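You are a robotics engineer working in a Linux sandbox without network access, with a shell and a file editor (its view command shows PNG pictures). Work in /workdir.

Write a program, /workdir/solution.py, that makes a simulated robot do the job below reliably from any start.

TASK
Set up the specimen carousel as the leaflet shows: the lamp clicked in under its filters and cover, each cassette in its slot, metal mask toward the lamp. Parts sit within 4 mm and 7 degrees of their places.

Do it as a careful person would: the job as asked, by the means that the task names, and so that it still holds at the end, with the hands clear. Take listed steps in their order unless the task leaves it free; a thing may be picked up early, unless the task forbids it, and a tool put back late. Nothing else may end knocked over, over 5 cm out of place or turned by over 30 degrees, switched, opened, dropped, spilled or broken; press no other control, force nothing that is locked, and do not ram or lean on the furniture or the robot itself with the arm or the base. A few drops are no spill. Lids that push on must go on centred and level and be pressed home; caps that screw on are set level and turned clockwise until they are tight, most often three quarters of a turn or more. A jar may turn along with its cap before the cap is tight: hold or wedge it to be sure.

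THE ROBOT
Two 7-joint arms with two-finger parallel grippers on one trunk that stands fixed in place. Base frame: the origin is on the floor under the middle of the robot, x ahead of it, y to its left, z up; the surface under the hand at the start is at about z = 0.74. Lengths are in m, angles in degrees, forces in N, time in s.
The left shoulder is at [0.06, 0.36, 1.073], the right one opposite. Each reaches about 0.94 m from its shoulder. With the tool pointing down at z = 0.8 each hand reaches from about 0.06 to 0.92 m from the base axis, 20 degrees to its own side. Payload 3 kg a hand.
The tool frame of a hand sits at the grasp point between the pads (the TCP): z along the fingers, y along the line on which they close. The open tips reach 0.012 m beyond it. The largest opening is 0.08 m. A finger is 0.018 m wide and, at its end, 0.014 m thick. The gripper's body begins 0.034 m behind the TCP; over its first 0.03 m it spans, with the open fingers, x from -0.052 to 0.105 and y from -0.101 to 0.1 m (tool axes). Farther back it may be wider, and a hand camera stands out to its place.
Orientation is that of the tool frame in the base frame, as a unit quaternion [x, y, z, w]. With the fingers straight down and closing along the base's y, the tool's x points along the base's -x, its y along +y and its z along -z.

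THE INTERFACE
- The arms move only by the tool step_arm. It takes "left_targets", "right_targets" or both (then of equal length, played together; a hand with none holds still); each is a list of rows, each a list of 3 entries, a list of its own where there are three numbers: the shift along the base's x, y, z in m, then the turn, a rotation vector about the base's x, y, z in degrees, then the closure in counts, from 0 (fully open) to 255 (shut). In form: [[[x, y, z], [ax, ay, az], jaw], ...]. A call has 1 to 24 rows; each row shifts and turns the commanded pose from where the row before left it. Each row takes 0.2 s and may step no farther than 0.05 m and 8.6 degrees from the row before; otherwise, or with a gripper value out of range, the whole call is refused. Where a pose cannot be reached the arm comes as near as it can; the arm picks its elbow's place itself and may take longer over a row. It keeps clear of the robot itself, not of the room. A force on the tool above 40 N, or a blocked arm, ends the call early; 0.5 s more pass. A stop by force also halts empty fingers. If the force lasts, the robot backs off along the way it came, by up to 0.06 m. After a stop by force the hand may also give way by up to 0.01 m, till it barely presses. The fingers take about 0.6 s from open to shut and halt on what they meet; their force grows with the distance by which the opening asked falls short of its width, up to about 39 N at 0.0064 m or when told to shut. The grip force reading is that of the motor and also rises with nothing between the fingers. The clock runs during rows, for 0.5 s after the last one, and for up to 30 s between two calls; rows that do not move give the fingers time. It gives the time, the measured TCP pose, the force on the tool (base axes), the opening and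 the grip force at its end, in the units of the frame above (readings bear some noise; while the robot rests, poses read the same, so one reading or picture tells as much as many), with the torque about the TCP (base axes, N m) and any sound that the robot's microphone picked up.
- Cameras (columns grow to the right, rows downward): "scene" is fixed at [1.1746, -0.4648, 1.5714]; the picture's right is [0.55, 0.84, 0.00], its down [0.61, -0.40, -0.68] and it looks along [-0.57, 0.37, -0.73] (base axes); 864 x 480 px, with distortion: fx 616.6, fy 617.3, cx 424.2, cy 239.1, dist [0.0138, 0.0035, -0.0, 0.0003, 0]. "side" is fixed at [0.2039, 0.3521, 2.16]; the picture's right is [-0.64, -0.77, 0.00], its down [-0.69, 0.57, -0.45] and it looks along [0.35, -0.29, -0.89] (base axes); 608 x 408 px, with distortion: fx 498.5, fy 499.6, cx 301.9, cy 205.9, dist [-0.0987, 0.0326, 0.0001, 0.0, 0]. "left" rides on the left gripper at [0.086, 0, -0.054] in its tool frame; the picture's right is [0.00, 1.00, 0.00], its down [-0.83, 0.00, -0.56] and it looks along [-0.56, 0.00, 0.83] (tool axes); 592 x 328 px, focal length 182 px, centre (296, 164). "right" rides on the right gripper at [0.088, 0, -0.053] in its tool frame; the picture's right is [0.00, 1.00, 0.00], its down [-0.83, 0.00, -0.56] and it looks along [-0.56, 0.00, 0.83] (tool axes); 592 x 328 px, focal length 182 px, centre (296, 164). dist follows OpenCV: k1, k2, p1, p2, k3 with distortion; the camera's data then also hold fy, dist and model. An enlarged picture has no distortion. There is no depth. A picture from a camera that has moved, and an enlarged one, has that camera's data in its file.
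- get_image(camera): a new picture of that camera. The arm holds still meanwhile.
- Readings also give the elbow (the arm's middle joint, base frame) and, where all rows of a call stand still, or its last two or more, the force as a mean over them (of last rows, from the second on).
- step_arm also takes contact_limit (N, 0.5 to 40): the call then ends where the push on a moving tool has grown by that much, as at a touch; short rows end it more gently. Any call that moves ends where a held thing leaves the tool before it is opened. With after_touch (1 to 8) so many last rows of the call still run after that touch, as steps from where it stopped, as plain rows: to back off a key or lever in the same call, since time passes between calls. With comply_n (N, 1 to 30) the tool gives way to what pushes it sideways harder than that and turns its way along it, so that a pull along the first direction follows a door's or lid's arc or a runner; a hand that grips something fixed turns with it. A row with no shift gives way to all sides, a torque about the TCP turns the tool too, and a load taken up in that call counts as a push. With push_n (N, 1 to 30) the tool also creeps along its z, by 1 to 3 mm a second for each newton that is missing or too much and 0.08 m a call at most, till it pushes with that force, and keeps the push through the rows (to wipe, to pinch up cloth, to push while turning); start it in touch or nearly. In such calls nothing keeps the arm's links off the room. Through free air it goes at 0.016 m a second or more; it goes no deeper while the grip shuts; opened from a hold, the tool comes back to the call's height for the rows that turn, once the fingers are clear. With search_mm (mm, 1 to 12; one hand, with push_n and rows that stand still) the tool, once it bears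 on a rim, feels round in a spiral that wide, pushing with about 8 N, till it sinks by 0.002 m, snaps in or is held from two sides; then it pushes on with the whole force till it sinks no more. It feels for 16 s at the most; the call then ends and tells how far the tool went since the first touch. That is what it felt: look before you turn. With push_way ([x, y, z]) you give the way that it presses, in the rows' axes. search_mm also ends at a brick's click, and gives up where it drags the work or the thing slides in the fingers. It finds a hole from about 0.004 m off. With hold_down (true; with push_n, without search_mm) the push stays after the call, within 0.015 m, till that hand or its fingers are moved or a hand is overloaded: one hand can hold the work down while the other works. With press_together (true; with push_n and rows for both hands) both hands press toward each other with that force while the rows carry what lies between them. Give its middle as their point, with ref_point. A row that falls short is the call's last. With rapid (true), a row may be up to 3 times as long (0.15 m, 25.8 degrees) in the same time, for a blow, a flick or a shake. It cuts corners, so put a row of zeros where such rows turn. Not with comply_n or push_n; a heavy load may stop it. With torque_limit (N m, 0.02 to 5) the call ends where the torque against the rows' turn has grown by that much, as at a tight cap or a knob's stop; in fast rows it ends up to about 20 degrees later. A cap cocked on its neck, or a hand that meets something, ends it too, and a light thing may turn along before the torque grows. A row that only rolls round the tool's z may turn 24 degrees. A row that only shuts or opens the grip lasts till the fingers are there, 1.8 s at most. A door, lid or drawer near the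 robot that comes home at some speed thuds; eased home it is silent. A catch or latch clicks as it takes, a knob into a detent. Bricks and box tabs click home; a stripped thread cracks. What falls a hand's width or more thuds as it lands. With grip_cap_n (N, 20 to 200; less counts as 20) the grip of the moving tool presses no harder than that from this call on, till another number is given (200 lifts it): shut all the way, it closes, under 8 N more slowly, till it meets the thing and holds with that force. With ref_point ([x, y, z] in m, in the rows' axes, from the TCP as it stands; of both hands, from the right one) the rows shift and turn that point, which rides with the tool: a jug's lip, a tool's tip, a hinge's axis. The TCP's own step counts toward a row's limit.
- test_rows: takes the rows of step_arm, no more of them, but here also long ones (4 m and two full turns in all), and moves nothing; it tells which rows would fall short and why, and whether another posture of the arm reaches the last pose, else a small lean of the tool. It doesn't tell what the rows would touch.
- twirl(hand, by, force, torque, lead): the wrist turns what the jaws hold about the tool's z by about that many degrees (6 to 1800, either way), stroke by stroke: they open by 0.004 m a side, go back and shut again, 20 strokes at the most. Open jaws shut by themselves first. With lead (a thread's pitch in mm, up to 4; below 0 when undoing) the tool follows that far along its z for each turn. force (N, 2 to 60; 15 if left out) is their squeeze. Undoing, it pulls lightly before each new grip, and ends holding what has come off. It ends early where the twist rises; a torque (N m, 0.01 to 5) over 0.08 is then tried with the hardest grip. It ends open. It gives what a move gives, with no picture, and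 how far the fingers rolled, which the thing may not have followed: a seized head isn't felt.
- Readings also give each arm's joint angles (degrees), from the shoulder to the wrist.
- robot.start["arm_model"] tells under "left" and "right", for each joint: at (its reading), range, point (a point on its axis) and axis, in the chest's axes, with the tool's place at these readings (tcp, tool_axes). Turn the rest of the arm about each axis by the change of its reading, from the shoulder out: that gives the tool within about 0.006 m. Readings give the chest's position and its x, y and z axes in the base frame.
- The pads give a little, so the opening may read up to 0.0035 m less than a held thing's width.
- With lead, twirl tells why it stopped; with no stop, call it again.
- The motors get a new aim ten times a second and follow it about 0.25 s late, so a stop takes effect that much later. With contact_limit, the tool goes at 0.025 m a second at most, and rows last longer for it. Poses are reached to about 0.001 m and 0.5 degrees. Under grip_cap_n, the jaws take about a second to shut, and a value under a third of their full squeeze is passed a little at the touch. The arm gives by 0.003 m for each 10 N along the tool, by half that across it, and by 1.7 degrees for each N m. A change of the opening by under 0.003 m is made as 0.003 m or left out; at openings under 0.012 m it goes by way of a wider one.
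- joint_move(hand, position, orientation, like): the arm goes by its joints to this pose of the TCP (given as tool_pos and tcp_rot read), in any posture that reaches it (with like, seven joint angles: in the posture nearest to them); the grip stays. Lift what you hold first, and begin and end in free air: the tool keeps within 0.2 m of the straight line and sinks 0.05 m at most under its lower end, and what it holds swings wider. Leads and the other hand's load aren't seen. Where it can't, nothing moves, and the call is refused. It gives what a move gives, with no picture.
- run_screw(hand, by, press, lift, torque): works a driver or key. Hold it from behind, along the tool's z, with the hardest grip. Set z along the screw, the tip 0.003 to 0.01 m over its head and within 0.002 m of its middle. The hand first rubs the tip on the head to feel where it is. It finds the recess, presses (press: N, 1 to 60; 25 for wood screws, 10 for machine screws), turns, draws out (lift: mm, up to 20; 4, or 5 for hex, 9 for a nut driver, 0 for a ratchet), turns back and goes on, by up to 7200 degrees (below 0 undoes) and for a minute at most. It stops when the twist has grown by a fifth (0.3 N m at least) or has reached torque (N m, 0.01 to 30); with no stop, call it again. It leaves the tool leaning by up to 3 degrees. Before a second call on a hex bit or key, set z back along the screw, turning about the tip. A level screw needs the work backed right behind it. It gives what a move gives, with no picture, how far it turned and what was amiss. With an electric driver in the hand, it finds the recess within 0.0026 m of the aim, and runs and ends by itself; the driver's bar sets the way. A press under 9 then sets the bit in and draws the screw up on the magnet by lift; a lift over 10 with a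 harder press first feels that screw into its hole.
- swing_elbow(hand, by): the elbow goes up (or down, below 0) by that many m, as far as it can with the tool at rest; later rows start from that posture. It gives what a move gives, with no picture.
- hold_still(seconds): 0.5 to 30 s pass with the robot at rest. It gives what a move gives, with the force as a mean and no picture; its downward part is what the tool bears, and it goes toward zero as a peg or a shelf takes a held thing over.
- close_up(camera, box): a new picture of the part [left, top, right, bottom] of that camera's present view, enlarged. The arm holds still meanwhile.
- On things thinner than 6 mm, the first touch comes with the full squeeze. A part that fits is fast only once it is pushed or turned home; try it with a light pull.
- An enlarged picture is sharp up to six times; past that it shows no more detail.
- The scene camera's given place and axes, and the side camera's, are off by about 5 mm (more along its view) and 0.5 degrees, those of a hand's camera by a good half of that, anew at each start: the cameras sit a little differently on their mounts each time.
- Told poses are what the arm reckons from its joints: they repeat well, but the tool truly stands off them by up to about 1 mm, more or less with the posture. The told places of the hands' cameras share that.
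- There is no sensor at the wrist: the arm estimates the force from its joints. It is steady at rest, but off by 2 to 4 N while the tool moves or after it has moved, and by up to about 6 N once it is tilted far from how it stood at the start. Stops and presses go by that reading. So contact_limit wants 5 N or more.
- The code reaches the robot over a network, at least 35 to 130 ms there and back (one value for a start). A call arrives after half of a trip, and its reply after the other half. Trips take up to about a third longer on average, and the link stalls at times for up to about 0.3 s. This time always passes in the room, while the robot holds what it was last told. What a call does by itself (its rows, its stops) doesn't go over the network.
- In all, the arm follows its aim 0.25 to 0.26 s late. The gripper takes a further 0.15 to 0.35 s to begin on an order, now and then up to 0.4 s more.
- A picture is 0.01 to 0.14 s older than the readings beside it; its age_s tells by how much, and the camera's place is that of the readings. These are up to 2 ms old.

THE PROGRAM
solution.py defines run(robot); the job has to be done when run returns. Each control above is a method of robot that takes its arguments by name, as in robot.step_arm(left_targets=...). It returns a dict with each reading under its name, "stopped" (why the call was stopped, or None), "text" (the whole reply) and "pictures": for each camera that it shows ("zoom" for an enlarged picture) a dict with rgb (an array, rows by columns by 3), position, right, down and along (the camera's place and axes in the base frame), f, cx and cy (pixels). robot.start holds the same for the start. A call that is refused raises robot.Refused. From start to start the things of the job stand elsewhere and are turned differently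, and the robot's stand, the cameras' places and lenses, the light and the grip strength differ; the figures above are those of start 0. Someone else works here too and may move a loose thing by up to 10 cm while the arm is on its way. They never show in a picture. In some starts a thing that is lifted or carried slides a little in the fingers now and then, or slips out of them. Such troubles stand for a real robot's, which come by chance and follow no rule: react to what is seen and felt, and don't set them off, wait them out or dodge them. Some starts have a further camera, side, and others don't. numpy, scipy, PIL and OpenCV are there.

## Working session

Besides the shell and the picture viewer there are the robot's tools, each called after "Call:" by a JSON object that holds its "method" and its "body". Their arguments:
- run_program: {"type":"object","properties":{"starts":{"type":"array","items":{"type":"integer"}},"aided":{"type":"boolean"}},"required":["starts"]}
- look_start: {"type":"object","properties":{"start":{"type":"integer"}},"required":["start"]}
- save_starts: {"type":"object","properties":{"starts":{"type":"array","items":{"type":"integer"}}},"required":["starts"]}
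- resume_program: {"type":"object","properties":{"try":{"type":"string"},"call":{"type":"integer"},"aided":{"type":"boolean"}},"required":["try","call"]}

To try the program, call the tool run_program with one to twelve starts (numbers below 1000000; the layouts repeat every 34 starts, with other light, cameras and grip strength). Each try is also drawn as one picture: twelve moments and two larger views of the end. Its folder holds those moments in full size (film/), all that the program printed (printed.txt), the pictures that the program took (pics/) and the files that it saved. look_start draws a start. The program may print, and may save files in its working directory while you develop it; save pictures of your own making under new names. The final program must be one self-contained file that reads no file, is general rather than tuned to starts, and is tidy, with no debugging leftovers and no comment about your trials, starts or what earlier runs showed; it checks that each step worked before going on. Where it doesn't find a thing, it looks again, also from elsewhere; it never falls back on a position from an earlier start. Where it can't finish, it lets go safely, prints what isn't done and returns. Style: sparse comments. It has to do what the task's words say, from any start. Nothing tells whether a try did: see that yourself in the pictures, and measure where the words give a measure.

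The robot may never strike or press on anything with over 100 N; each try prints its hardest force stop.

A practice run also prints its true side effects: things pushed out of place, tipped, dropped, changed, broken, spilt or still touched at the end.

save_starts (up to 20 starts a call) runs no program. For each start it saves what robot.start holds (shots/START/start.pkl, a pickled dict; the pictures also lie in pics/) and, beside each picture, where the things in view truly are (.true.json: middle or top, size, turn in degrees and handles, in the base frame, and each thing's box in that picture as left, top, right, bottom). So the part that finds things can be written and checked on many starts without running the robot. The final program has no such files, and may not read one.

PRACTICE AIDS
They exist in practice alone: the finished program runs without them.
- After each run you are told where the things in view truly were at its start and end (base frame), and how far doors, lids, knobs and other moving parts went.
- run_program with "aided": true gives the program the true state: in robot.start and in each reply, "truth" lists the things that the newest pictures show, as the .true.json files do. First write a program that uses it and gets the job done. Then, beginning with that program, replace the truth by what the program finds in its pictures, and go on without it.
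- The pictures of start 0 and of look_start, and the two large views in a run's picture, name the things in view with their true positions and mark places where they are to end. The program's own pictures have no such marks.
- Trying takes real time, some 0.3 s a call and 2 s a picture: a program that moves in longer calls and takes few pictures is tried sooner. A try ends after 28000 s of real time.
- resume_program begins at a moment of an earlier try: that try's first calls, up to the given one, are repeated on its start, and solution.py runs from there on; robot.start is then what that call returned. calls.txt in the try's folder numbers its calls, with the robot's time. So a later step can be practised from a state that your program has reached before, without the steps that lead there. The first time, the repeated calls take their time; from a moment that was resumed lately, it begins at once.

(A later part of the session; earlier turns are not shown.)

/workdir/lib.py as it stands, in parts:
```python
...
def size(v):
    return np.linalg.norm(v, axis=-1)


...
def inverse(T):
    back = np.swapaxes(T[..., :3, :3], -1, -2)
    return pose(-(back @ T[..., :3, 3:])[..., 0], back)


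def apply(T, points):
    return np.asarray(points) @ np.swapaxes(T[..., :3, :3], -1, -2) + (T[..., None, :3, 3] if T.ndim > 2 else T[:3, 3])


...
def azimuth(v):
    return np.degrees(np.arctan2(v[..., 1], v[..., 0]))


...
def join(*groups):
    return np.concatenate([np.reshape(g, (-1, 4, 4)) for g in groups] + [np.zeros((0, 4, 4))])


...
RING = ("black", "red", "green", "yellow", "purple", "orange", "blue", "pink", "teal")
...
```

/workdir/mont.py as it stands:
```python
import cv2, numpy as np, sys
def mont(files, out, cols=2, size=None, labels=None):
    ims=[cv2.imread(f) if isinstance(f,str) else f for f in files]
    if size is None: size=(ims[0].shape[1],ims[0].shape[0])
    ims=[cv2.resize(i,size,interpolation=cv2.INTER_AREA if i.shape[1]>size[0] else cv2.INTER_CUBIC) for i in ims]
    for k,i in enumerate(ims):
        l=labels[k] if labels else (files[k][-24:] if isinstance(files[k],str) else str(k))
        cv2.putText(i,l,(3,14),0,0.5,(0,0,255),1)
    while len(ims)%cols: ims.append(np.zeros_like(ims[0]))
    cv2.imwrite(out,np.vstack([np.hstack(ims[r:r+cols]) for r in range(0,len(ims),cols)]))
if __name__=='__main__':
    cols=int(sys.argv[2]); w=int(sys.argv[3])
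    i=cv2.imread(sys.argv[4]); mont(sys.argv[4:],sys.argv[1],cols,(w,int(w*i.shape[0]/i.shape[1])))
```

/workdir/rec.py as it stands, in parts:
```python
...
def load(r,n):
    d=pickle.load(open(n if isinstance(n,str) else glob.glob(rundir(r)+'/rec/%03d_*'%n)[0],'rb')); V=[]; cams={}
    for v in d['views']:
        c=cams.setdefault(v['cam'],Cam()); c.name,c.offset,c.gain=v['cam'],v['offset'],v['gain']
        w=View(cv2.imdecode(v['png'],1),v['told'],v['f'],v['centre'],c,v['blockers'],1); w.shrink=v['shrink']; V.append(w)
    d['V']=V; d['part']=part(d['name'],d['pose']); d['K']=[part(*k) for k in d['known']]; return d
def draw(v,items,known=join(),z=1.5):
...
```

View /workdir/v/a.png

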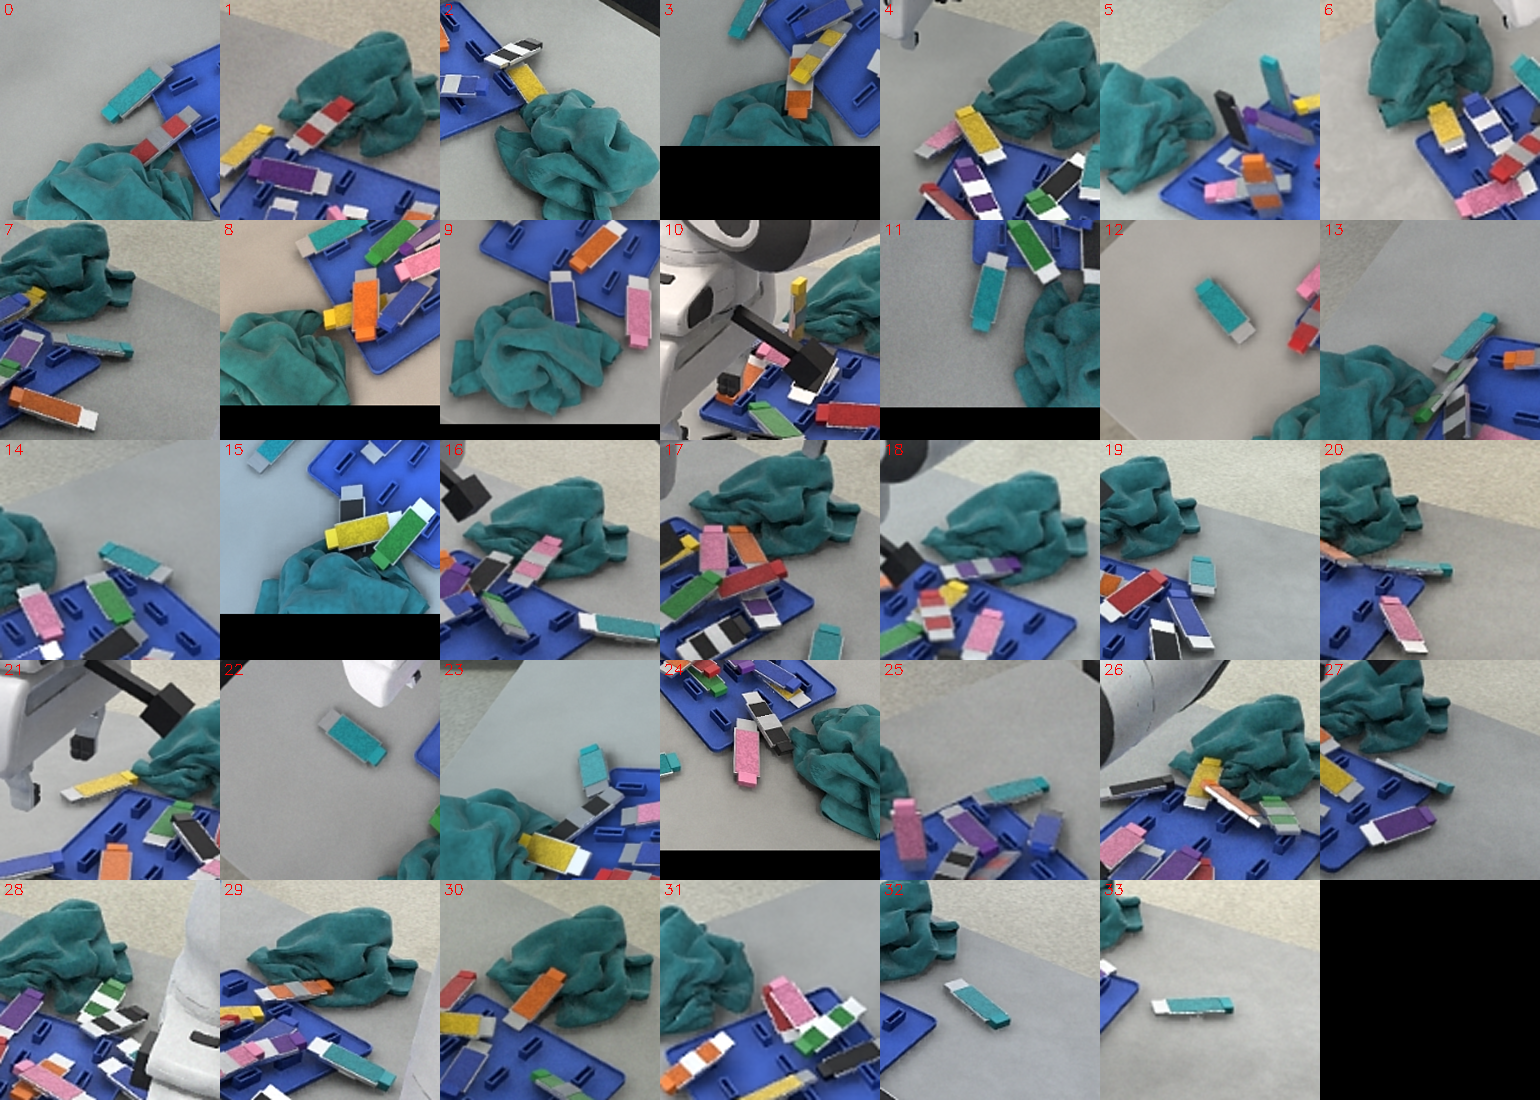

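```bash
cd /workdir && awk '$1>95 && $1<200' runs/015_start3/log.txt | cut -c1-175; echo; awk '$1>105 && $1<200' runs/015_start5/log.txt | cut -c1-175; for n in 0 1 4 6 9 23; do echo "== $n"; grep -E '!!|way_out' runs/015_start$n/log.txt | cut -c1-120; done
```

```text
  95.1   3 sight lamp s0.80 q0.60 n208 moved 0.6 0.4 err [ 0.2 -0.7  0. ] tilt 0.5/0 
  99.5     grasp left 14.7/15.5 True
 102.5   4 sight_load lamp s0.57 q0.51 n88 moved 1.0 0.5 err [-0.3 -1.7  1.4] tilt 0.9/0 
 106.4   5 sight_load lamp s0.40 q0.43 n91 moved 0.9 0.7 err [-0.2 -1.6  0.3] tilt 0.9/1 
 106.4     line_up [ -1.7  -1.6 -44.4] 0.9 deg carousel s0.81 q0.66 n396 -0.0
 109.8   6 sight_load lamp s0.41 q0.50 n91 moved 1.0 0.2 err [-0.5 -0.3 -0.3] tilt 0.5/0 
 109.8     line_up [  0.2   0.3 -20.9] 0.6 deg carousel s0.82 q0.65 n381 -0.0002
 110.9   7 sight_load lamp s0.42 q0.53 n90 moved 0.5 0.3 err [ 0.1 -0.4 -1. ] tilt 0.6/1 
 110.9     line_up [ -0.3  -0.6 -19.1] 0.6 deg carousel s0.79 q0.62 n379 -0.0001
 114.4     pressed, to go [ 1.  -0.5  0.7]
 118.2 !! the left arm fell short: out of reach
 120.9 MOVE #106 lamp []
 124.9   8 sight lamp s0.22 q0.57 n83 moved 1.8 2.0 err [-0.3 -1.   1.2] tilt 1.9/0 
 124.9   close_on #110 left lamp cost 0.0 w 16 open 28 tip [ 0.  0. 78.] z [  0.   0. -10.]
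 129.0   9 sight lamp s0.32 q0.61 n169 moved 0.4 1.0 err [-0.3 -0.9  1.6] tilt 2.9/0 
 133.4     grasp left 15.0/15.5 True
 136.6   10 sight_load lamp s0.35 q0.36 n89 moved 2.4 1.6 err [-2.1 -1.4  2.2] tilt 1.3/0 
 138.3   11 sight_load lamp s0.34 q0.30 n96 moved 1.0 0.3 err [-3.  -0.6  3.6] tilt 0.3/1 
 138.3     line_up [  0.1  -0.5 -46.1] 0.3 deg carousel s0.13 q0.59 n357 -0.0005
 141.1   12 sight_load lamp s0.35 q0.36 n90 moved 0.7 0.6 err [-3.  -0.9  3.6] tilt 0.6/1 
 141.1     line_up [  1.1   0.2 -20.6] 0.7 deg carousel s0.13 q0.58 n348 0.0
 142.1   13 sight_load lamp s0.34 q0.39 n94 moved 0.8 0.4 err [-3.6 -1.2  3.4] tilt 0.7/1 
 142.1     line_up [  0.9  -0.4 -19.6] 0.8 deg carousel s0.13 q0.56 n349 -0.0001
 146.1    #128 step_arm stopped in row 10 (left hand): the force on the tool changed by as much as was asked; the  [] [array([-0.9, -1.1,  3.3])]
 146.1     pressed, to go [ 0.9 -0.9  5.2]
 147.7 !! the lamp didn't go home
 147.7 MOVE #129 lamp []
 148.8   14 sight_load lamp s0.37 q0.34 n92 moved 1.3 1.6 err [-3.6 -0.3  4.1] tilt 1.7/4 
 148.8     line_up [  0.2   0.2 -45.3] 1.7 deg carousel s0.13 q0.63 n353 -0.0003
 151.5   15 sight_load lamp s0.37 q0.37 n94 moved 0.3 0.3 err [-4.1 -0.5  3.3] tilt 0.5/2 
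 151.5     line_up [  0.   -0.6 -21.5] 0.5 deg carousel s0.13 q0.59 n349 -0.0002
 152.5   16 sight_load lamp s0.38 q0.38 n94 moved 0.6 0.2 err [-4.1 -0.8  4.4] tilt 0.1/2 
 152.5     line_up [ -0.2   0.1 -18.6] 0.5 deg carousel s0.13 q0.58 n347 -0.0002
 155.6    #138 step_arm stopped in row 7 (left hand): the force on the tool changed by as much as was asked; the c [] [array([ 1.4, -2.4,  1.3])]
 155.6     pressed, to go [ 0.6  0.1 17. ]
 156.9 !! the lamp didn't go in
 156.9 MOVE #139 lamp []
 158.0   17 sight_load lamp s0.39 q0.39 n95 moved 2.2 0.8 err [-4.7 -1.1  4.7] tilt 0.7/3 
 158.0     line_up [  1.   -0.4 -45.7] 0.7 deg carousel s0.13 q0.58 n355 -0.0001
 161.0   18 sight_load lamp s0.37 q0.38 n96 moved 0.5 0.2 err [-5.4 -0.3  4.8] tilt 0.4/3 
 161.0     line_up [ -0.    0.4 -21. ] 0.5 deg carousel s0.13 q0.58 n349 -0.0003
 162.1   19 sight_load lamp s0.38 q0.38 n94 moved 0.3 0.3 err [-4.3 -0.9  5.1] tilt 0.2/3 
 162.1     line_up [ -1.2   0.  -19.1] 0.2 deg carousel s0.13 q0.59 n347 0.0
 165.2    #148 step_arm stopped in row 7 (left hand): the force on the tool changed by as much as was asked; the c [] [array([-0.7, -0.9,  0.6])]
 183.3     pressed, to go [-2.4  3.2  2.9]
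 184.9 !! the lamp didn't go home
 184.9 MOVE #150 lamp []
 186.2   20 sight_load lamp s0.37 q0.38 n96 moved 2.5 2.3 err [-2.9 -0.9  1.7] tilt 2.4/3 
 186.2     line_up [ -2.5  -0.2 -43.8] 2.4 deg carousel s0.13 q0.57 n355 -0.0002
 189.0   21 sight_load lamp s0.42 q0.39 n97 moved 2.0 0.8 err [-2.9 -0.8  3.2] tilt 1.0/1 
 189.0     line_up [  1.4   0.  -22.4] 1.0 deg carousel s0.13 q0.58 n347 -0.0001
 190.0   22 sight_load lamp s0.41 q0.36 n97 moved 0.7 0.3 err [-3.3 -0.5  3.4] tilt 0.3/2 
 190.0     line_up [  1.2  -0.2 -19.7] 0.3 deg carousel s0.13 q0.60 n348 -0.0002
 193.7    #159 step_arm stopped in row 9 (left hand): the force on the tool changed by as much as was asked; the c ['heard: snap'] [array([-3. , -0.7,  2.8])]
 193.7     pressed, to go [-0.7 -0.6  2.6]
 197.5   23 inspect lamp s0.21 q0.55 n84 moved 2.4 0.2 err [-0.7 -0.8 -0. ] tilt 0.0/0 
 197.5 MOVE #163 narrow filter []

 105.2   2 sight lamp s0.69 q0.59 n102 moved 1.0 0.2 err [-0.4 -0.2  0.6] tilt 0.2/0 
 105.2   close_on #89 left lamp cost 0.0 w 16 open 27 tip [ 0.  0. 78.] z [  0.   0. -10.]
 108.5   3 sight lamp s0.70 q0.54 n205 moved 0.5 0.4 err [-0.4  0.3  0.4] tilt 0.6/0 
 113.0     grasp left 14.8/15.5 True
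 116.1   4 sight_load lamp s0.58 q0.49 n90 moved 1.6 0.6 err [-0.6 -0.1  1.2] tilt 1.1/0 
 118.7   5 sight_load lamp s0.46 q0.46 n89 moved 1.3 0.4 err [-0.2  0.8  0.5] tilt 0.6/1 
 118.7     line_up [ -0.4  -1.2 -43. ] 0.6 deg carousel s0.71 q0.64 n381 0.0005
 122.2   6 sight_load lamp s0.46 q0.53 n89 moved 0.4 0.1 err [0.3 1.2 0.4] tilt 0.2/1 
 122.2     line_up [ -0.5   0.3 -20.8] 0.2 deg carousel s0.69 q0.65 n372 0.0006
 123.4   7 sight_load lamp s0.46 q0.53 n88 moved 0.7 0.1 err [-0.3  0.8  0. ] tilt 0.3/0 
 123.4     line_up [  0.4  -0.1 -18.6] 0.3 deg carousel s0.69 q0.64 n371 0.0004
 127.3     pressed, to go [ 0.6 -0.5  0.2]
 130.2 !! the left arm fell short: out of reach
 132.9 MOVE #109 lamp []
 136.4   8 sight lamp s0.22 q0.51 n83 moved 1.8 1.9 err [0.3 0.6 1.3] tilt 2.3/0 
 138.6   9 sight lamp s0.23 q0.57 n87 moved 1.2 1.0 err [-0.1  0.1  2.2] tilt 2.5/0 
 138.6   close_on #116 left lamp cost 0.0 w 16 open 28 tip [ 0.  0. 78.] z [  0.   0. -10.]
 141.8   10 sight lamp s0.30 q0.53 n171 moved 0.5 0.2 err [-0.1  0.1  1.7] tilt 2.3/0 
 146.1     grasp left 14.8/15.5 True
 149.2   11 sight_load lamp s0.44 q0.39 n94 moved 1.3 1.9 err [-0.4 -0.2  0.5] tilt 0.5/0 
 150.5   12 sight_load lamp s0.43 q0.40 n92 moved 0.1 0.9 err [-0.2  0.6  0. ] tilt 0.9/1 
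 150.5     line_up [ -0.4  -0.6 -44.9] 0.9 deg carousel s0.78 q0.62 n377 0.0002
 153.3   13 sight_load lamp s0.42 q0.33 n92 moved 1.0 0.1 err [0.1 1.  1. ] tilt 0.1/0 
 153.3     line_up [ -0.1   0.7 -21. ] 0.0 deg carousel s0.75 q0.60 n364 0.0
 154.6   14 sight_load lamp s0.42 q0.35 n92 moved 0.6 0.3 err [-0.1  0.7  1.5] tilt 0.3/0 
 154.6     line_up [  0.6   0.7 -19.3] 0.4 deg carousel s0.70 q0.61 n365 0.0001
 158.2     pressed, to go [ 1.3 -0.7  1.3]
 161.5 !! the left arm fell short: out of reach
 164.2 MOVE #136 lamp []
 167.9   15 sight lamp s0.23 q0.60 n83 moved 2.1 1.7 err [0.3 0.3 1.9] tilt 1.9/0 
 167.9   close_on #140 left lamp cost 0.0 w 16 open 28 tip [ 0.  0. 78.] z [  0.   0. -10.]
 172.0   16 sight lamp s0.25 q0.61 n169 moved 0.4 0.1 err [-0.1  0.4  1.9] tilt 2.1/0 
 176.0     grasp left 14.8/15.5 True
 179.1   17 sight_load lamp s0.42 q0.45 n91 moved 1.3 1.7 err [-1.  -0.2  0.8] tilt 0.5/1 
 181.0   18 sight_load lamp s0.47 q0.40 n80 moved 32.0 38.6 err [ 17.9 -21.9  14.4] tilt 38.1/1 
 181.0 !! the lamp has shifted in the hand
 181.0 MOVE #151 lamp []
 183.6   19 sight_load lamp s0.32 q0.32 n89 moved 2.2 1.0 err [-14.6 -28.   -8.5] tilt 0.9/39 
 183.6     line_up [ -0.7  -0.8 -42.8] 1.0 deg carousel s0.13 q0.60 n338 -0.0004
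 186.4   20 sight_load lamp s0.36 q0.35 n83 moved 19.6 27.0 err [-24.4 -42.4   0.8] tilt 26.7/39 
 188.0 !! the lamp has shifted in the hand
 188.0 MOVE #157 lamp []
 189.6   21 sight_load lamp s0.32 q0.37 n75 moved 3.6 1.0 err [-26.1 -40.1 -19.9] tilt 1.0/66 
 189.6     line_up [  1.8   1.  -46.9] 1.0 deg carousel s0.48 q0.50 n162 -0.0009
 192.7   22 sight_load lamp s0.30 q0.39 n77 moved 4.3 1.3 err [-28.2 -41.7 -17.9] tilt 1.3/67 
 192.7     line_up [  1.9   1.4 -23.7] 1.3 deg carousel s0.51 q0.53 n208 -0.0007
 193.9   23 sight_load lamp s0.31 q0.41 n66 moved 3.2 0.8 err [-31.1 -43.  -20.2] tilt 0.9/69 
 193.9     line_up [  1.8   1.8 -18.5] 1.0 deg carousel s0.51 q0.49 n203 -0.0007
 197.5     pressed, to go [ 0.4  0.4 -9.6]
== 0
 106.6 !! the left arm fell short: out of reach
 896.5 !! The carousel is set up.
== 1
 215.8 !! the narrow filter didn't go in
 940.1 !! The carousel is set up.
== 4
 381.8 !! the fingers missed the red cassette
 395.5 !! the fingers missed the red cassette
 670.4 !! the orange cassette doesn't sit right
1015.6 !! The carousel is set up.
== 6
 373.6 !! the black cassette slipped out of the right hand
 596.6     way_out [0. 0. 3.] [10.   6.6  0. ]
 739.5 !! the pink cassette slipped out of the right hand
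 893.3 !! The carousel is set up.
== 9
 447.0 !! the black cassette can't be made out in the left hand
 474.7 !! the fingers missed the black cassette
 478.9 !! the black cassette isn't where it was
 967.1 !! The carousel is set up.
== 23
 233.3 !! the green cassette slipped out of the left hand
 281.2 !! the fingers missed the green cassette
 288.4 !! the green cassette isn't where it was
 325.3 !! the green cassette slipped out of the left hand
 474.5     way_out [ 0.  0. 14.] [ 4.3 11.2  0. ]
 727.2 !! the yellow cassette slipped out of the right hand
 996.0 !! The carousel is set up.
```

```bash
cd /workdir && grep -h -A3 -B1 'heard' runs/015_start{0,1,2,4,6,7,8,9,10,23}/log.txt | grep -E 'heard' | sed -E 's/stopped in row ([0-9]+).*(\[.heard)/row \1 \2/' | cut -c1-110; python3 - <<'E'
from rec import *
for r,ns in(('015_start3',(8,23)),('015_start5',(8,15)),('015_start0',(8,9))):
    for n in ns:
        d=load(r,n); print(r,n,d['tag'],[t['centre'] for t in d['truth'] if 'xenon' in t['name']])
ims=[];lab=[]
for r,n in(('015_start3',7),('015_start3',16),('015_start5',17),('015_start5',18)):
    d=load(r,n); v=d['V'][0]
    ims.append(draw(v,[(d['part'].shape,d['pose'])],join(),1.2)); lab.append(r+' %d'%n)
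mont(ims,'v/a.png',2,(710,394),lab)
E
sed -n '95,125p' runs/015_start3/calls.txt | cut -c1-150 | grep -v close_up
```

```text
 103.4    #103 step_arm  ['heard: snap'] [array([-1.8,  1.3, 12.5])]
 125.4    #120 step_arm  ['heard: pop'] [array([ 1.5, -0.8,  1. ])]
 135.7    #131 step_arm row 10 ['heard: snap'] [array([-1.8,  0.2,  2. ])]
 182.8    #172 step_arm row 9 ['heard: snap'] [array([-4.5, -2.5,  4. ])]
 107.4    #100 step_arm row 10 ['heard: snap'] [array([-0.8,  2.5, -1.1])]
 111.8    #109 step_arm row 9 ['heard: snap'] [array([-3.1,  2.4,  0.2])]
 131.4    #126 step_arm row 9 ['heard: snap'] [array([-2.9,  2.2,  0.7])]
 136.3    #132 step_arm row 9 ['heard: snap'] [array([-1.9,  3. , -0.5])]
 123.7    #138 step_arm row 9 ['heard: snap'] [array([1.6, 1.3, 1.1])]
 130.7    #111 step_arm row 9 ['heard: snap'] [array([-0.4,  0.8,  1. ])]
 113.0    #109 step_arm row 10 ['heard: snap'] [array([-4.5,  1.1, -0.4])]
 232.1    #204 joint_move stopped (left hand): the held thing left the tool; the commanded pose is now the mea
 726.0    #602 joint_move stopped (right hand): the held thing left the tool; the commanded pose is now the me
015_start3 8 sight [[0.726, -0.055, 0.831]]
015_start3 23 inspect [[0.726, -0.055, 0.83]]
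015_start5 8 sight [[0.701, 0.014, 0.831]]
015_start5 15 sight [[0.701, 0.014, 0.831]]
015_start0 8 sight [[0.657, -0.039, 0.83]]
015_start0 9 sight [[0.657, -0.039, 0.83]]
95 106.4 s joint_move
97 108.2 s step_arm
98 109.8 s step_arm
100 110.9 s step_arm
102 112.0 s step_arm
103 114.4 s step_arm
104 117.0 s step_arm
105 118.2 s step_arm
106 120.9 s step_arm
107 123.4 s step_arm
108 124.9 s joint_move
111 126.4 s step_arm
112 129.0 s step_arm
114 130.1 s step_arm
115 132.1 s step_arm
116 133.4 s step_arm
117 135.0 s step_arm
118 136.6 s step_arm
120 138.3 s joint_move
122 139.4 s step_arm
123 141.1 s step_arm
125 142.1 s step_arm
```

View /workdir/v/a.png

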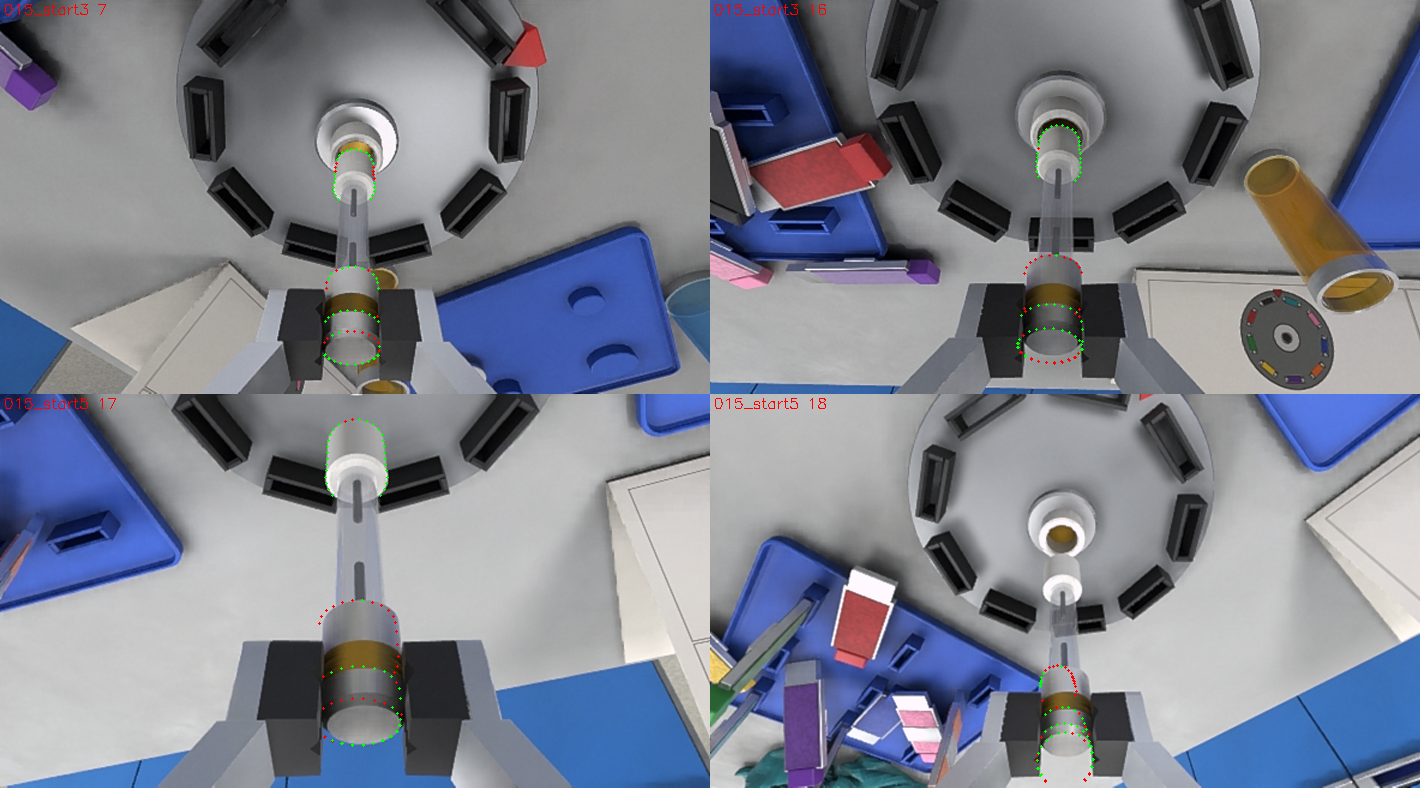

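```bash
cd /workdir && for n in 0 1 2 3 4 5 6 7 8 9 10 23; do grep sight_load runs/015_start$n/log.txt | awk -v n=$n '{if ($9>3 || ($10>4 && $10<170)) print n, $0}' | grep -v lamp| cut -c1-130; done; echo; awk '$1>355 && $1<385' runs/015_start6/log.txt | cut -c1-150;echo; awk '$1>715 && $1<745' runs/015_start6/log.txt | cut -c1-150
```

```text
0  160.2   19 sight_load narrow s0.54 q0.61 n177 moved 3.9 2.2 err [-1.8  0.5  1.7] tilt 2.2/2 
0  234.2   32 sight_load cover s0.30 q0.28 n70 moved 1.8 4.3 err [-0.2  0.7 -0.3] tilt 6.2/0 
0  551.3   84 sight_load purple s0.76 q0.63 n165 moved 5.7 7.0 err [1.1 0.  1.4] tilt 96.8/97 yaw -0.7 
1  278.3   28 sight_load cover s0.51 q0.20 n62 moved 0.7 4.8 err [0.5 0.1 0. ] tilt 6.3/0 
3  329.0   44 sight_load cover s0.55 q0.39 n70 moved 1.0 6.6 err [-0.2 -0.9 -0.5] tilt 7.4/0 
3  332.5   45 sight_load cover s0.49 q0.29 n70 moved 1.3 4.6 err [ 0.1 -0.6 -1.1] tilt 4.7/8 
3  580.2   87 sight_load yellow s0.52 q0.59 n139 moved 1.9 4.9 err [-0.7 -0.5  0.4] tilt 78.3/79 yaw -0.0 
4  244.3   26 sight_load cover s0.34 q0.30 n67 moved 3.3 1.6 err [-1.5  0.5 -2.2] tilt 3.0/0 
4  494.0   72 sight_load red s0.55 q0.41 n174 moved 3.3 3.6 err [0.7 0.7 0.1] tilt 3.6/4 yaw -0.1 
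6  231.0   32 sight_load green s0.57 q0.54 n180 moved 3.6 4.3 err [1.9 0.4 0.1] tilt 94.1/94 yaw -0.0 
6  619.2   92 sight_load yellow s0.80 q0.49 n367 moved 1.8 4.4 err [ 0.2 -0.2  0.8] tilt 49.2/49 yaw 0.4 
6  876.4   128 sight_load blue s0.51 q0.50 n172 moved 3.2 3.3 err [-0.3 -0.6  0.5] tilt 3.1/3 yaw -0.1 
7  212.9   30 sight_load cover s0.28 q0.31 n71 moved 1.9 5.3 err [ 0.9  0.6 -1.2] tilt 5.7/0 
8  320.0   48 sight_load red s0.71 q0.58 n162 moved 1.3 4.3 err [0.7 0.7 0.4] tilt 90.8/91 yaw -0.1 
9  213.8   29 sight_load cover s0.49 q0.35 n66 moved 3.5 5.4 err [-0.4 -0.8 -0.3] tilt 5.4/4 
9  441.4   67 sight_load black s0.48 q0.64 n127 moved 2.4 9.5 err [-0.4 -0.5  0.8] tilt 96.3/96 yaw -0.0 
10  219.4   25 sight_load cover s0.46 q0.38 n69 moved 0.8 5.5 err [ 0.6  2.2 -1.1] tilt 4.9/0 
10  222.3   26 sight_load cover s0.42 q0.34 n69 moved 1.9 7.1 err [ 0.2  0.7 -1.2] tilt 7.1/5 
23  196.0   25 sight_load cover s0.29 q0.33 n73 moved 0.3 5.9 err [ 0.7 -0.4 -0.7] tilt 6.1/0 
23  199.4   26 sight_load cover s0.31 q0.29 n71 moved 0.9 5.8 err [ 0.4 -0.3 -0.9] tilt 5.9/6 
23  610.2   82 sight_load orange s0.60 q0.55 n174 moved 3.2 3.3 err [ 0.3 -0.7  0.1] tilt 3.3/4 yaw -0.0 
23  919.9   129 sight_load pink s0.35 q0.43 n175 moved 3.6 3.8 err [0.3 0.1 1.3] tilt 3.9/4 yaw 0.7 

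 358.2   54 sight purple s0.76 q0.49 n211 moved 0.6 1.8 err [ 0.4  0.8 -0. ] tilt 88.1/88 yaw -0.1 
 358.2   put_down True
 363.2   55 sight black s0.72 q0.73 n186 moved 1.3 179.7 err [ 0.4  0.4 -0.2] tilt 97.7/97 yaw 0.0 
 363.2   close_on #308 right black cassette cost 0.5 w 38 open 50 tip [ 3.5  0.  50. ] z [10.  0. -0.]
 367.1   56 sight black s0.84 q0.74 n372 moved 0.2 0.0 err [ 0.5  0.2 -0.2] tilt 97.7/97 yaw 0.0 
 371.1     grasp right 37.4/37.5 True
 372.4    #314 step_arm stopped in row 5 (right hand): the held thing left the tool; the commanded pose is now the [] [array([0.8, 0.6, 1.9])]
 373.6 !! the black cassette slipped out of the right hand
 377.1 MOVE #317 black cassette []

 717.3    #570 step_arm stopped in row 9 (left hand): the force on the tool changed by as much as was asked; the c [] [array([-0.2,  3. ,  1.9])]
 717.3     pressed, to go [ 1.1 -0.7  0.1]
 720.6   108 inspect teal s0.48 q0.45 n166 moved 1.2 0.2 err [0.5 0.5 0. ] tilt 0.0/0 yaw 0.3 
 720.6 MOVE #574 pink cassette []
 729.0   109 sight pink s0.77 q0.70 n193 moved 1.2 0.9 err [ 0.7 -0.2 -0.3] tilt 85.0/85 yaw -0.3 
 729.0   close_on #579 right pink cassette cost 3.5 w 38 open 51 tip [ 4.7  0.8 77. ] z [ 9.8  1.7 -0. ]
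 732.7   110 sight pink s0.87 q0.71 n385 moved 0.6 1.0 err [ 0.8 -0.2  0.3] tilt 85.5/85 yaw -0.3 
 736.7     grasp right 37.8/37.5 True
 738.4    #585 step_arm stopped in row 5 (right hand): the held thing left the tool; the commanded pose is now the [] [array([ 3.7, -0.4, -0.5])]
 739.5 !! the pink cassette slipped out of the right hand
 743.2 MOVE #588 pink cassette []
```

```bash
cd /workdir && awk '$1>215 && $1<345' runs/015_start23/log.txt | cut -c1-150;echo; awk '$1>370 && $1<415' runs/015_start4/log.txt | cut -c1-150;echo; awk '$1>635 && $1<690' runs/015_start4/log.txt | cut -c1-150
```

```text
 215.6   30 sight green s0.72 q0.76 n193 moved 0.8 0.4 err [-0.1 -0.2  0.7] tilt 90.9/91 yaw 0.1 
 215.6   close_on #195 left green cassette cost 0.8 w 38 open 50 tip [ 6.7 -1.2 50. ] z [ 9.8 -1.7 -0. ]
 219.5   31 sight green s0.82 q0.76 n384 moved 0.3 0.3 err [ 0.  -0.2  1. ] tilt 91.1/91 yaw 0.1 
 223.8     grasp left 37.6/37.5 True
 226.8   32 sight_load green s0.65 q0.52 n185 moved 1.5 0.4 err [ 1.6 -0.6  0.4] tilt 91.6/91 yaw -0.1 
 232.1    #204 joint_move stopped (left hand): the held thing left the tool; the commanded pose is now the measured  ['heard: thud'] []
 233.3   hand_over None
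 233.3 !! the green cassette slipped out of the left hand
 234.3 MOVE #206 green cassette []
 261.4 stock  cloth 22
 272.7   34 sight green s0.76 q0.57 n212 moved 2.2 0.5 err [-0.3  0.   0.9] tilt 89.0/88 yaw -0.2 
 272.7   close_on #245 left green cassette cost 3.7 w 38 open 50 tip [ 0.5  0.  59. ] z [-10.   0.  -0.]
 276.8   35 sight green s0.58 q0.31 n408 moved 0.2 0.1 err [74.7 18.1  1. ] tilt 89.2/88 yaw -3.2 
 281.2     grasp left 25.8/37.5 False
 281.2 !! the fingers missed the green cassette
 285.0 MOVE #253 green cassette []
 288.4   36 sight green s0.12 q0.00 n212 moved 0.0 0.0 err [74.7 18.1  1. ] tilt 89.2/88 yaw -3.2 UNSURE
 288.4 !! the green cassette isn't where it was
 288.4 MOVE #257 green cassette []
 306.2 stock  cloth 22
 313.2   38 sight green s0.75 q0.57 n212 moved 0.8 0.4 err [ 0.4 -0.7  0.3] tilt 88.9/88 yaw -0.4 
 313.2   close_on #293 left green cassette cost 0.3 w 38 open 50 tip [-3.5  0.  50. ] z [-10.   0.  -0.]
 316.9   39 sight green s0.87 q0.56 n406 moved 0.4 0.1 err [ 0.1 -0.9  0.2] tilt 88.9/88 yaw -0.4 
 321.2     grasp left 37.4/37.5 True
 324.1    #300 step_arm stopped in row 4 (left hand): the held thing left the tool; the commanded pose is now the  [] [array([ 0.2, -1.1, -3.9])]
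 325.3 !! the green cassette slipped out of the left hand
 326.5 MOVE #302 green cassette []
 338.7 stock  cloth 22

 373.4   51 sight red s0.75 q0.67 n191 moved 0.6 1.5 err [0.3 0.4 0.2] tilt 86.5/87 yaw 0.2 
 373.4   52 recheck rack s0.21 q0.30 n206 moved 0.0 0.0  UNSURE
 373.4   close_on #353 left red cassette cost 8.4 w 38 open 46 tip [ 2.7 -0.5 50. ] z [ 9.8 -1.7 -0. ]
 377.9   53 sight red s0.84 q0.68 n384 moved 0.4 0.1 err [0.1 0.5 0.6] tilt 86.5/87 yaw 0.2 
 381.0    #358 step_arm stopped in row 6 (left hand): the force on the tool changed by as much as was asked; the c [] [array([-0.7,  1.2,  1.4])]
 381.8 !! the fingers missed the red cassette
 384.3 MOVE #360 red cassette []
 387.9   54 sight red s0.74 q0.69 n192 moved 0.2 0.6 err [0.3 0.3 0.6] tilt 86.7/87 yaw 0.3 
 387.9   close_on #364 left red cassette cost 10.0 w 38 open 41 tip [ 2.7 -0.5 32. ] z [ 9.8 -1.7 -0. ]
 391.4   55 sight red s0.84 q0.69 n383 moved 0.2 0.6 err [0.5 0.3 0.7] tilt 86.2/87 yaw 0.4 
 394.8    #368 step_arm stopped in row 7 (left hand): the force on the tool changed by as much as was asked; the c [] [array([-0.5, -1. ,  1.6])]
 395.5 !! the fingers missed the red cassette
 398.1 MOVE #370 red cassette []
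 398.1 MOVE #370 yellow cassette ['red cassette']
 403.5   56 sight yellow s0.76 q0.73 n187 moved 0.6 0.6 err [0.6 0.7 1.4] tilt 88.0/88 yaw -0.4 
 403.5   close_on #374 left yellow cassette cost 0.0 w 38 open 49 tip [ 7.  0. 50.] z [10.  0. -0.]
 407.8   57 sight yellow s0.86 q0.75 n373 moved 0.3 0.2 err [0.7 0.4 1.5] tilt 87.8/88 yaw -0.4 
 411.9     grasp left 37.4/37.5 True
 414.9   58 sight_load yellow s0.63 q0.59 n179 moved 1.1 1.4 err [0.1 0.4 0.9] tilt 88.3/88 yaw 0.4 

 637.5   96 sight_load orange s0.78 q0.52 n354 moved 0.5 0.4 err [0.2 1.3 0.2] tilt 45.2/45 yaw -0.6 
 637.5   hand_over True
 644.0   97 sight_load orange s0.62 q0.54 n170 moved 1.1 0.4 err [-0.6 -0.4  0.2] tilt 0.2/0 yaw -0.2 
 644.0     line_up [ -0.8   0.5 -45.3] 0.5 deg carousel s0.40 q0.56 n319 -0.0001
 646.6   98 sight_load orange s0.62 q0.60 n168 moved 0.3 0.2 err [-0.4 -0.5 -0.4] tilt 0.2/0 yaw 0.3 
 646.6     line_up [ -0.   -0.2 -22.8] 0.3 deg carousel s0.25 q0.56 n289 -0.0002
 647.7   99 sight_load orange s0.62 q0.60 n170 moved 0.5 0.3 err [0.1 0.4 0.1] tilt 0.2/0 yaw 0.5 
 647.7     line_up [  0.2  -0.1 -21.6] 0.2 deg carousel s0.25 q0.57 n289 -0.0005
 651.4    #559 step_arm stopped in row 9 (right hand): the force on the tool changed by as much as was asked; the  [] [array([ 0. , -0.8, -0.1])]
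 651.4     pressed, to go [0.5 0.4 0.3]
 670.4 stock  cloth 21
 670.4   101 inspect orange s0.66 q0.34 n873 moved 2.8 4.5 err [ 0.1 -0.4 -0.2] tilt 4.4/4 yaw -0.7 
 670.4 !! the orange cassette doesn't sit right
 670.4 MOVE #596 orange cassette []
 681.5   102 sight orange s0.55 q0.41 n166 moved 0.2 0.3 err [-0.  -0.3 -0.2] tilt 4.6/4 yaw -0.4 
 681.5   close_on #600 right orange cassette cost 0.0 w 26 open 37 tip [  0.   0. 101.] z [  0.   0. -10.]
 685.1   103 sight orange s0.70 q0.49 n331 moved 0.4 0.1 err [-0.3 -0.5  0.1] tilt 4.6/4 yaw -0.5 
 689.1     grasp right 25.2/25.6 True
```

```bash
cd /workdir && cat > t_lean.py <<'E'
import sys,glob,pickle,os
from lib import *
for r in sys.argv[1:]:
    last={};out=[]
    for f in sorted(glob.glob('runs/%s/rec/[0-9]*.pkl'%r)):
        d=pickle.load(open(f,'rb')); C=dict(d['known']).get('carousel')
        if C is None: continue
        for t in d['truth']:
            if 'cassette' in t['name'] and abs(t['centre'][2]-0.83)<0.0025 and t['tilt']<8:
                l=apply(inverse(C),np.array(t['centre']))
                if abs(size(l[:2])-0.076)<0.008:
                    k=RING[int(round((azimuth(l)-20)/40))%9]
                    if last.get(k,(0,))[0]!=(t['tilt']>2): out.append('%s tilt %d dr %.1f at %s'%(k,t['tilt'],size(l[:2])*1e3-76,os.path.basename(f)[:-4]))
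                    last[k]=(t['tilt']>2,)
    print(r,' | '.join(out))
E
python3 t_lean.py 015_start{0,1,2,3,4,6,7,8,9,10,23}; grep -h inspect runs/015_start0/log.txt | cut -c1-100
```

```text
015_start0 red tilt 4 dr -2.1 at 057_inspect_red | black tilt 3 dr -1.6 at 067_inspect_black | yellow tilt 3 dr -1.2 at 106_inspect_yellow
015_start1 
015_start2 
015_start3 
015_start4 black tilt 4 dr -3.5 at 090_inspect_black | orange tilt 4 dr -3.7 at 100_stock_carousel | orange tilt 0 dr -0.5 at 108_inspect_orange
015_start6 red tilt 3 dr -2.2 at 049_inspect_red
015_start7 green tilt 4 dr -3.1 at 047_inspect_green | black tilt 4 dr -3.5 at 072_inspect_black | orange tilt 4 dr -4.5 at 082_stock_carousel
015_start8 
015_start9 green tilt 4 dr -3.5 at 042_inspect_green | red tilt 4 dr -3.7 at 064_inspect_red | pink tilt 4 dr -3.0 at 139_inspect_pink
015_start10 red tilt 4 dr -2.6 at 049_inspect_red | orange tilt 3 dr -3.4 at 077_inspect_orange
015_start23 
 139.7   15 inspect lamp s0.21 q0.56 n84 moved 2.3 0.1 err [ 0.5  0.9 -0. ] tilt 0.0/0 
 175.1   22 inspect narrow s0.35 q0.47 n184 moved 2.0 0.2 err [-0.5  1.4  0.5] tilt 0.0/0 
 214.7   29 inspect wide s0.29 q0.55 n270 moved 0.4 0.1 err [ 0.9  1.6 -0.5] tilt 0.0/0 
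 247.5   36 inspect cover s0.24 q0.39 n89 moved 1.1 0.4 err [-0.7 -0.  -0. ] tilt 0.0/0 
 310.0   47 inspect green s0.61 q0.47 n166 moved 0.5 0.3 err [-0.5  0.6  0. ] tilt 0.0/0 yaw -0.4 
 372.8   57 inspect red s0.47 q0.39 n167 moved 0.5 0.4 err [-1.2 -1.7  0. ] tilt 0.0/4 yaw -0.4 
 433.5   67 inspect black s0.31 q0.43 n167 moved 1.4 0.1 err [-2.1  0.7  0. ] tilt 0.0/3 yaw 0.6 
 524.6   81 inspect orange s0.63 q0.51 n166 moved 0.6 0.4 err [0.2 1.  0. ] tilt 0.0/0 yaw 0.6 
 630.5   96 inspect purple s0.67 q0.55 n167 moved 0.6 0.3 err [2.3 0.9 0. ] tilt 0.0/2 yaw 0.6 
 697.8   106 inspect yellow s0.65 q0.42 n166 moved 1.0 0.4 err [1.7 0.3 0. ] tilt 0.0/3 yaw -0.4 
 761.3   116 inspect teal s0.53 q0.51 n166 moved 0.7 0.4 err [0.1 2.  0. ] tilt 0.0/0 yaw 0.6 
 830.5   126 inspect pink s0.30 q0.53 n166 moved 1.3 0.1 err [-0.7  1.9  0. ] tilt 0.0/0 yaw -0.4 
 893.4   136 inspect blue s0.51 q0.45 n166 moved 0.5 0.1 err [-0.8  1.4  0. ] tilt 0.0/0 yaw -0.4 
```

```bash
cd /workdir && cat mock.py mk.sh && python3 - <<'E'
import json,glob,numpy as np
for n in range(34):
    T={}
    for f in glob.glob(f'shots/{n}/pics/*.true.json'):
        d=json.load(open(f)); d=d if isinstance(d,list) else d.get('things',d)
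        for t in d:
            if any(k in t['name'] for k in('cassette','xenon','filter','cover')): T[tuple(t['centre'])]=t
    o=[]
    for c,t in T.items():
        s=np.array([0.06,0.36*np.sign(c[1])]); r=np.hypot(*(np.array(c[:2])-s)); az=np.degrees(np.arctan2(c[1]-s[1],c[0]-s[0]))
        if r>0.77: o.append('%s r%.3f z%.3f tilt%d yaw%d'%(t['name'].split()[-1][:4],r,c[2],t.get('tilt',0),(t['yaw']-az+90)%180-90))
    if o: print(n,' | '.join(o))
E
```

```text
import sys,pickle,json,glob,time,os,traceback
import lib
from lib import *
np.set_printoptions(precision=3,suppress=True,linewidth=170)
def truth(s):
    Ts=[json.load(open(f)) for f in sorted(glob.glob('shots/%d/pics/*.true.json'%s))]
    Ts=[T if isinstance(T,list) else T.get('things',T) for T in Ts]; out=[]
    for T in sorted(Ts,key=lambda T:-sum('cassette' in t['name'] for t in T)):
        for t in T:
            if not any(t['centre']==u['centre'] for u in out): out.append(t)
    return out
class Robot:
    class Refused(Exception): pass
    def __init__(s,n):
        s.start=pickle.load(open('shots/%d/start.pkl'%n,'rb')); s.r=dict(s.start); s.t=0; s.calls=0; s.width=0; s.grasping=False
    def set(s,arm,q):
        T=arm.chain.forward(q[None])[0][0]; n=arm.name
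        s.r.update({n+'_tool_pos':T[:3,3].tolist(),n+'_tcp_rot':Rotation.from_matrix(T[:3,:3]).as_quat().tolist(),n+'_joint angles':np.degrees(q).tolist()})
    def reply(s): s.calls+=1; return dict(s.r,stopped=None,text='heard: snap')
    def step_arm(s,left_targets=None,right_targets=None,contact_limit=None,**k):
        arm=s.job.arms[0 if left_targets else 1]; rows=left_targets or right_targets; T=arm.tool.copy(); q=arm.q
        assert len(rows)<=24
        for sh,sw,j in rows:
            assert size(np.array(sh))<=0.05 and size(np.array(sw))<=8.6
            T=pose(T[:3,3]+sh,spin(np.radians(sw))@T[:3,:3]); s.t+=max(0.2,size(np.array(sh))/0.025*bool(contact_limit))
        lo,hi=arm.chain.low.copy(),arm.chain.high.copy(); arm.chain.low=lo-0.09; arm.chain.high=hi+0.09
        q,ok=arm.chain.solve(T[None],q[None]); arm.chain.low,arm.chain.high=lo,hi
        s.set(arm,q[0]); s.t+=0.6
        s.r[arm.name+'_opening']=(s.width if s.r[arm.name+'_opening']>s.width and not arm.held else s.r[arm.name+'_opening']) if (s.grasping or arm.held) else 0.08*(1-j/255)
        return s.reply()
    def joint_move(s,hand,position,orientation,like):
        arm=s.job.arms[hand=='right']; s.t+=1.05+np.abs(like-np.degrees(arm.q)).max()/42; s.set(arm,np.radians(like)); s.jm=getattr(s,'jm',0)+1; return s.reply()
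g0=Arm.grasp
def grasp(a,w):
    a.robot.width=w; a.robot.grasping=True; r=g0(a,w); a.robot.grasping=False; return r
Arm.grasp=grasp
class F: quality=1
class V:
    def __init__(s,c): s.camera=c
class Mock(Job):
    def begin(j):
        T=truth(j.n); rng=np.random.default_rng(j.n); get=lambda n:[t for t in T if n in t['name']]
        c=get('carousel')[0]; j.set_carousel(pose(c['centre'])@turn(Z,c['yaw']-90))
        for t,col in zip(get('cassette'),RING):
            p=j.cassettes[ORDER.index(col)]
            p.place(pose(t['centre'])@turn(Z,t['yaw']-90+180*rng.integers(2))@turn(Y,t['tilt'])@turn(Z,180*rng.integers(2))@pose(-p.shape.middle))
        for p,n in zip(j.tower,('xenon','narrow','wide','cover')):
            t=get(n)[0]; p.place(pose(t['centre']-p.shape.middle))
        for t in get('leaflet'):
            best=[pose(np.r_[t['centre'][:2],TABLE])@turn(Z,t['yaw']+a) for a in (0,180)]
            j.leaflet.place(min(best,key=lambda P:P[:3,1]@(j.carousel.middle-P[:3,3])))
        if not j.leaflet.sure: j.leaflet.place(pose((3,0,0)))
        for t in get('tray'):
            if t['size'][0]>0.23: j.rack.place(pose(np.r_[t['centre'][:2],TABLE])@turn(Z,t['yaw']))
            else: j.clutter=np.array(t['centre'])+np.array(list(itertools.product(np.arange(-.12,.13,.02),np.arange(-.12,.13,.02),[0])))
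        if os.path.exists('data/%d.fit'%j.n):
            P=pickle.load(open('data/%d.fit'%j.n,'rb'))[0]
            for k,col in enumerate(RING): j.cassettes[ORDER.index(col)].place(P[k+1])
            j.rack.place(P[14]); j.leaflet.place(P[15])
        if os.path.exists('data/%d.world'%j.n):
            W,cl,j.clutter=pickle.load(open('data/%d.world'%j.n,'rb')); j.cloth=cl if cl.ndim==3 else join()
            for p in j.things:
                if W[p.name] is not None: p.place(W[p.name])
        j.surveys=1
        for a in j.arms: a.shift(Z*max(0,1.08-a.tool[2,3])); j.park(a)
    def look(j,a,*p): return V(a.camera)
    def sight(j,p,v):
        low=apply(p.pose,p.shape.corners)[:,2].min()
        p.place(raised(p.pose,max(0,TABLE-low-0.001)))
    def sight_load(j,a,*v): return True
    def sight_carousel(j,a,v): return j.carousel.pose
    def recheck(j,*a): pass
    def look_for(j,p): p.sure=True
    def inspect(j,a,p): p.seated=True; p.place(j.carousel.pose@p.seat)
    def close_on(j,a,p,g,v):
        j.log.append('%s:%s%s'%(p.name.split()[0],a.name[0].upper(),'%.1f'%g['cost'] if g['cost']>2.5 else '')); return Job.close_on(j,a,p,g,v)
    def hand_over(j,a,t): r=Job.hand_over(j,a,t); j.log[-1]+='>' if r else 'x'; return r
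    def put_down(j,a): r=Job.put_down(j,a); j.log[-1]+='_' if r else '!'; return r
    def seat(j,a):
        r=Job.seat(j,a)
        if r: j.log[-1]+='.'
        return r
if __name__=='__main__':
  for n in map(int,sys.argv[1:]):
    R=Robot(n); j=R.job=Mock(R); j.n=n; j.log=[]; t=time.time(); out=[]
    lib.print=lambda *a:j.log.append('[%s]'%str(a[0])[:60]); lib.TRIES=3
    try: j.work(); j.finish()
    except Exception: traceback.print_exc(limit=-3)
    print(n,'sim %d cpu %d calls %d jm %d'%(R.t,time.time()-t,R.calls,R.jm),' '.join(j.log)[:700],flush=True)
export OMP_NUM_THREADS=1 OPENBLAS_NUM_THREADS=1
echo $@ | tr ' ' '\n' | xargs -P2 -I{} sh -c 'python3 mock.py {} > v/m{}.txt 2>&1'; for s in $@; do cat v/m$s.txt; done
1 cass r0.796 z0.746 tilt89 yaw23
3 cass r0.829 z0.752 tilt88 yaw-5 | cass r0.783 z0.760 tilt102 yaw-71 | filt r0.776 z0.787 tilt0 yaw34
4 filt r0.832 z0.796 tilt0 yaw10
8 cass r0.816 z0.745 tilt88 yaw51
10 cass r0.799 z0.754 tilt90 yaw-5 | cass r0.818 z0.753 tilt94 yaw-26
12 cass r0.790 z0.752 tilt90 yaw64 | cass r0.841 z0.751 tilt95 yaw68
13 cass r0.792 z0.753 tilt97 yaw63 | cass r0.793 z0.755 tilt87 yaw-17
14 cass r0.843 z0.751 tilt95 yaw68 | cass r0.857 z0.750 tilt91 yaw59 | cass r0.795 z0.760 tilt102 yaw71 | cove r0.776 z0.759 tilt0 yaw-45
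17 cass r0.782 z0.755 tilt91 yaw-3
18 cass r0.799 z0.751 tilt92 yaw84
25 cass r0.792 z0.751 tilt95 yaw57 | cass r0.790 z0.752 tilt92 yaw65
27 cass r0.827 z0.753 tilt96 yaw32 | cass r0.812 z0.751 tilt95 yaw81
28 cass r0.773 z0.753 tilt96 yaw-39
29 cass r0.775 z0.755 tilt92 yaw-27
30 cass r0.780 z0.746 tilt89 yaw20
31 cass r0.821 z0.754 tilt96 yaw-8
```

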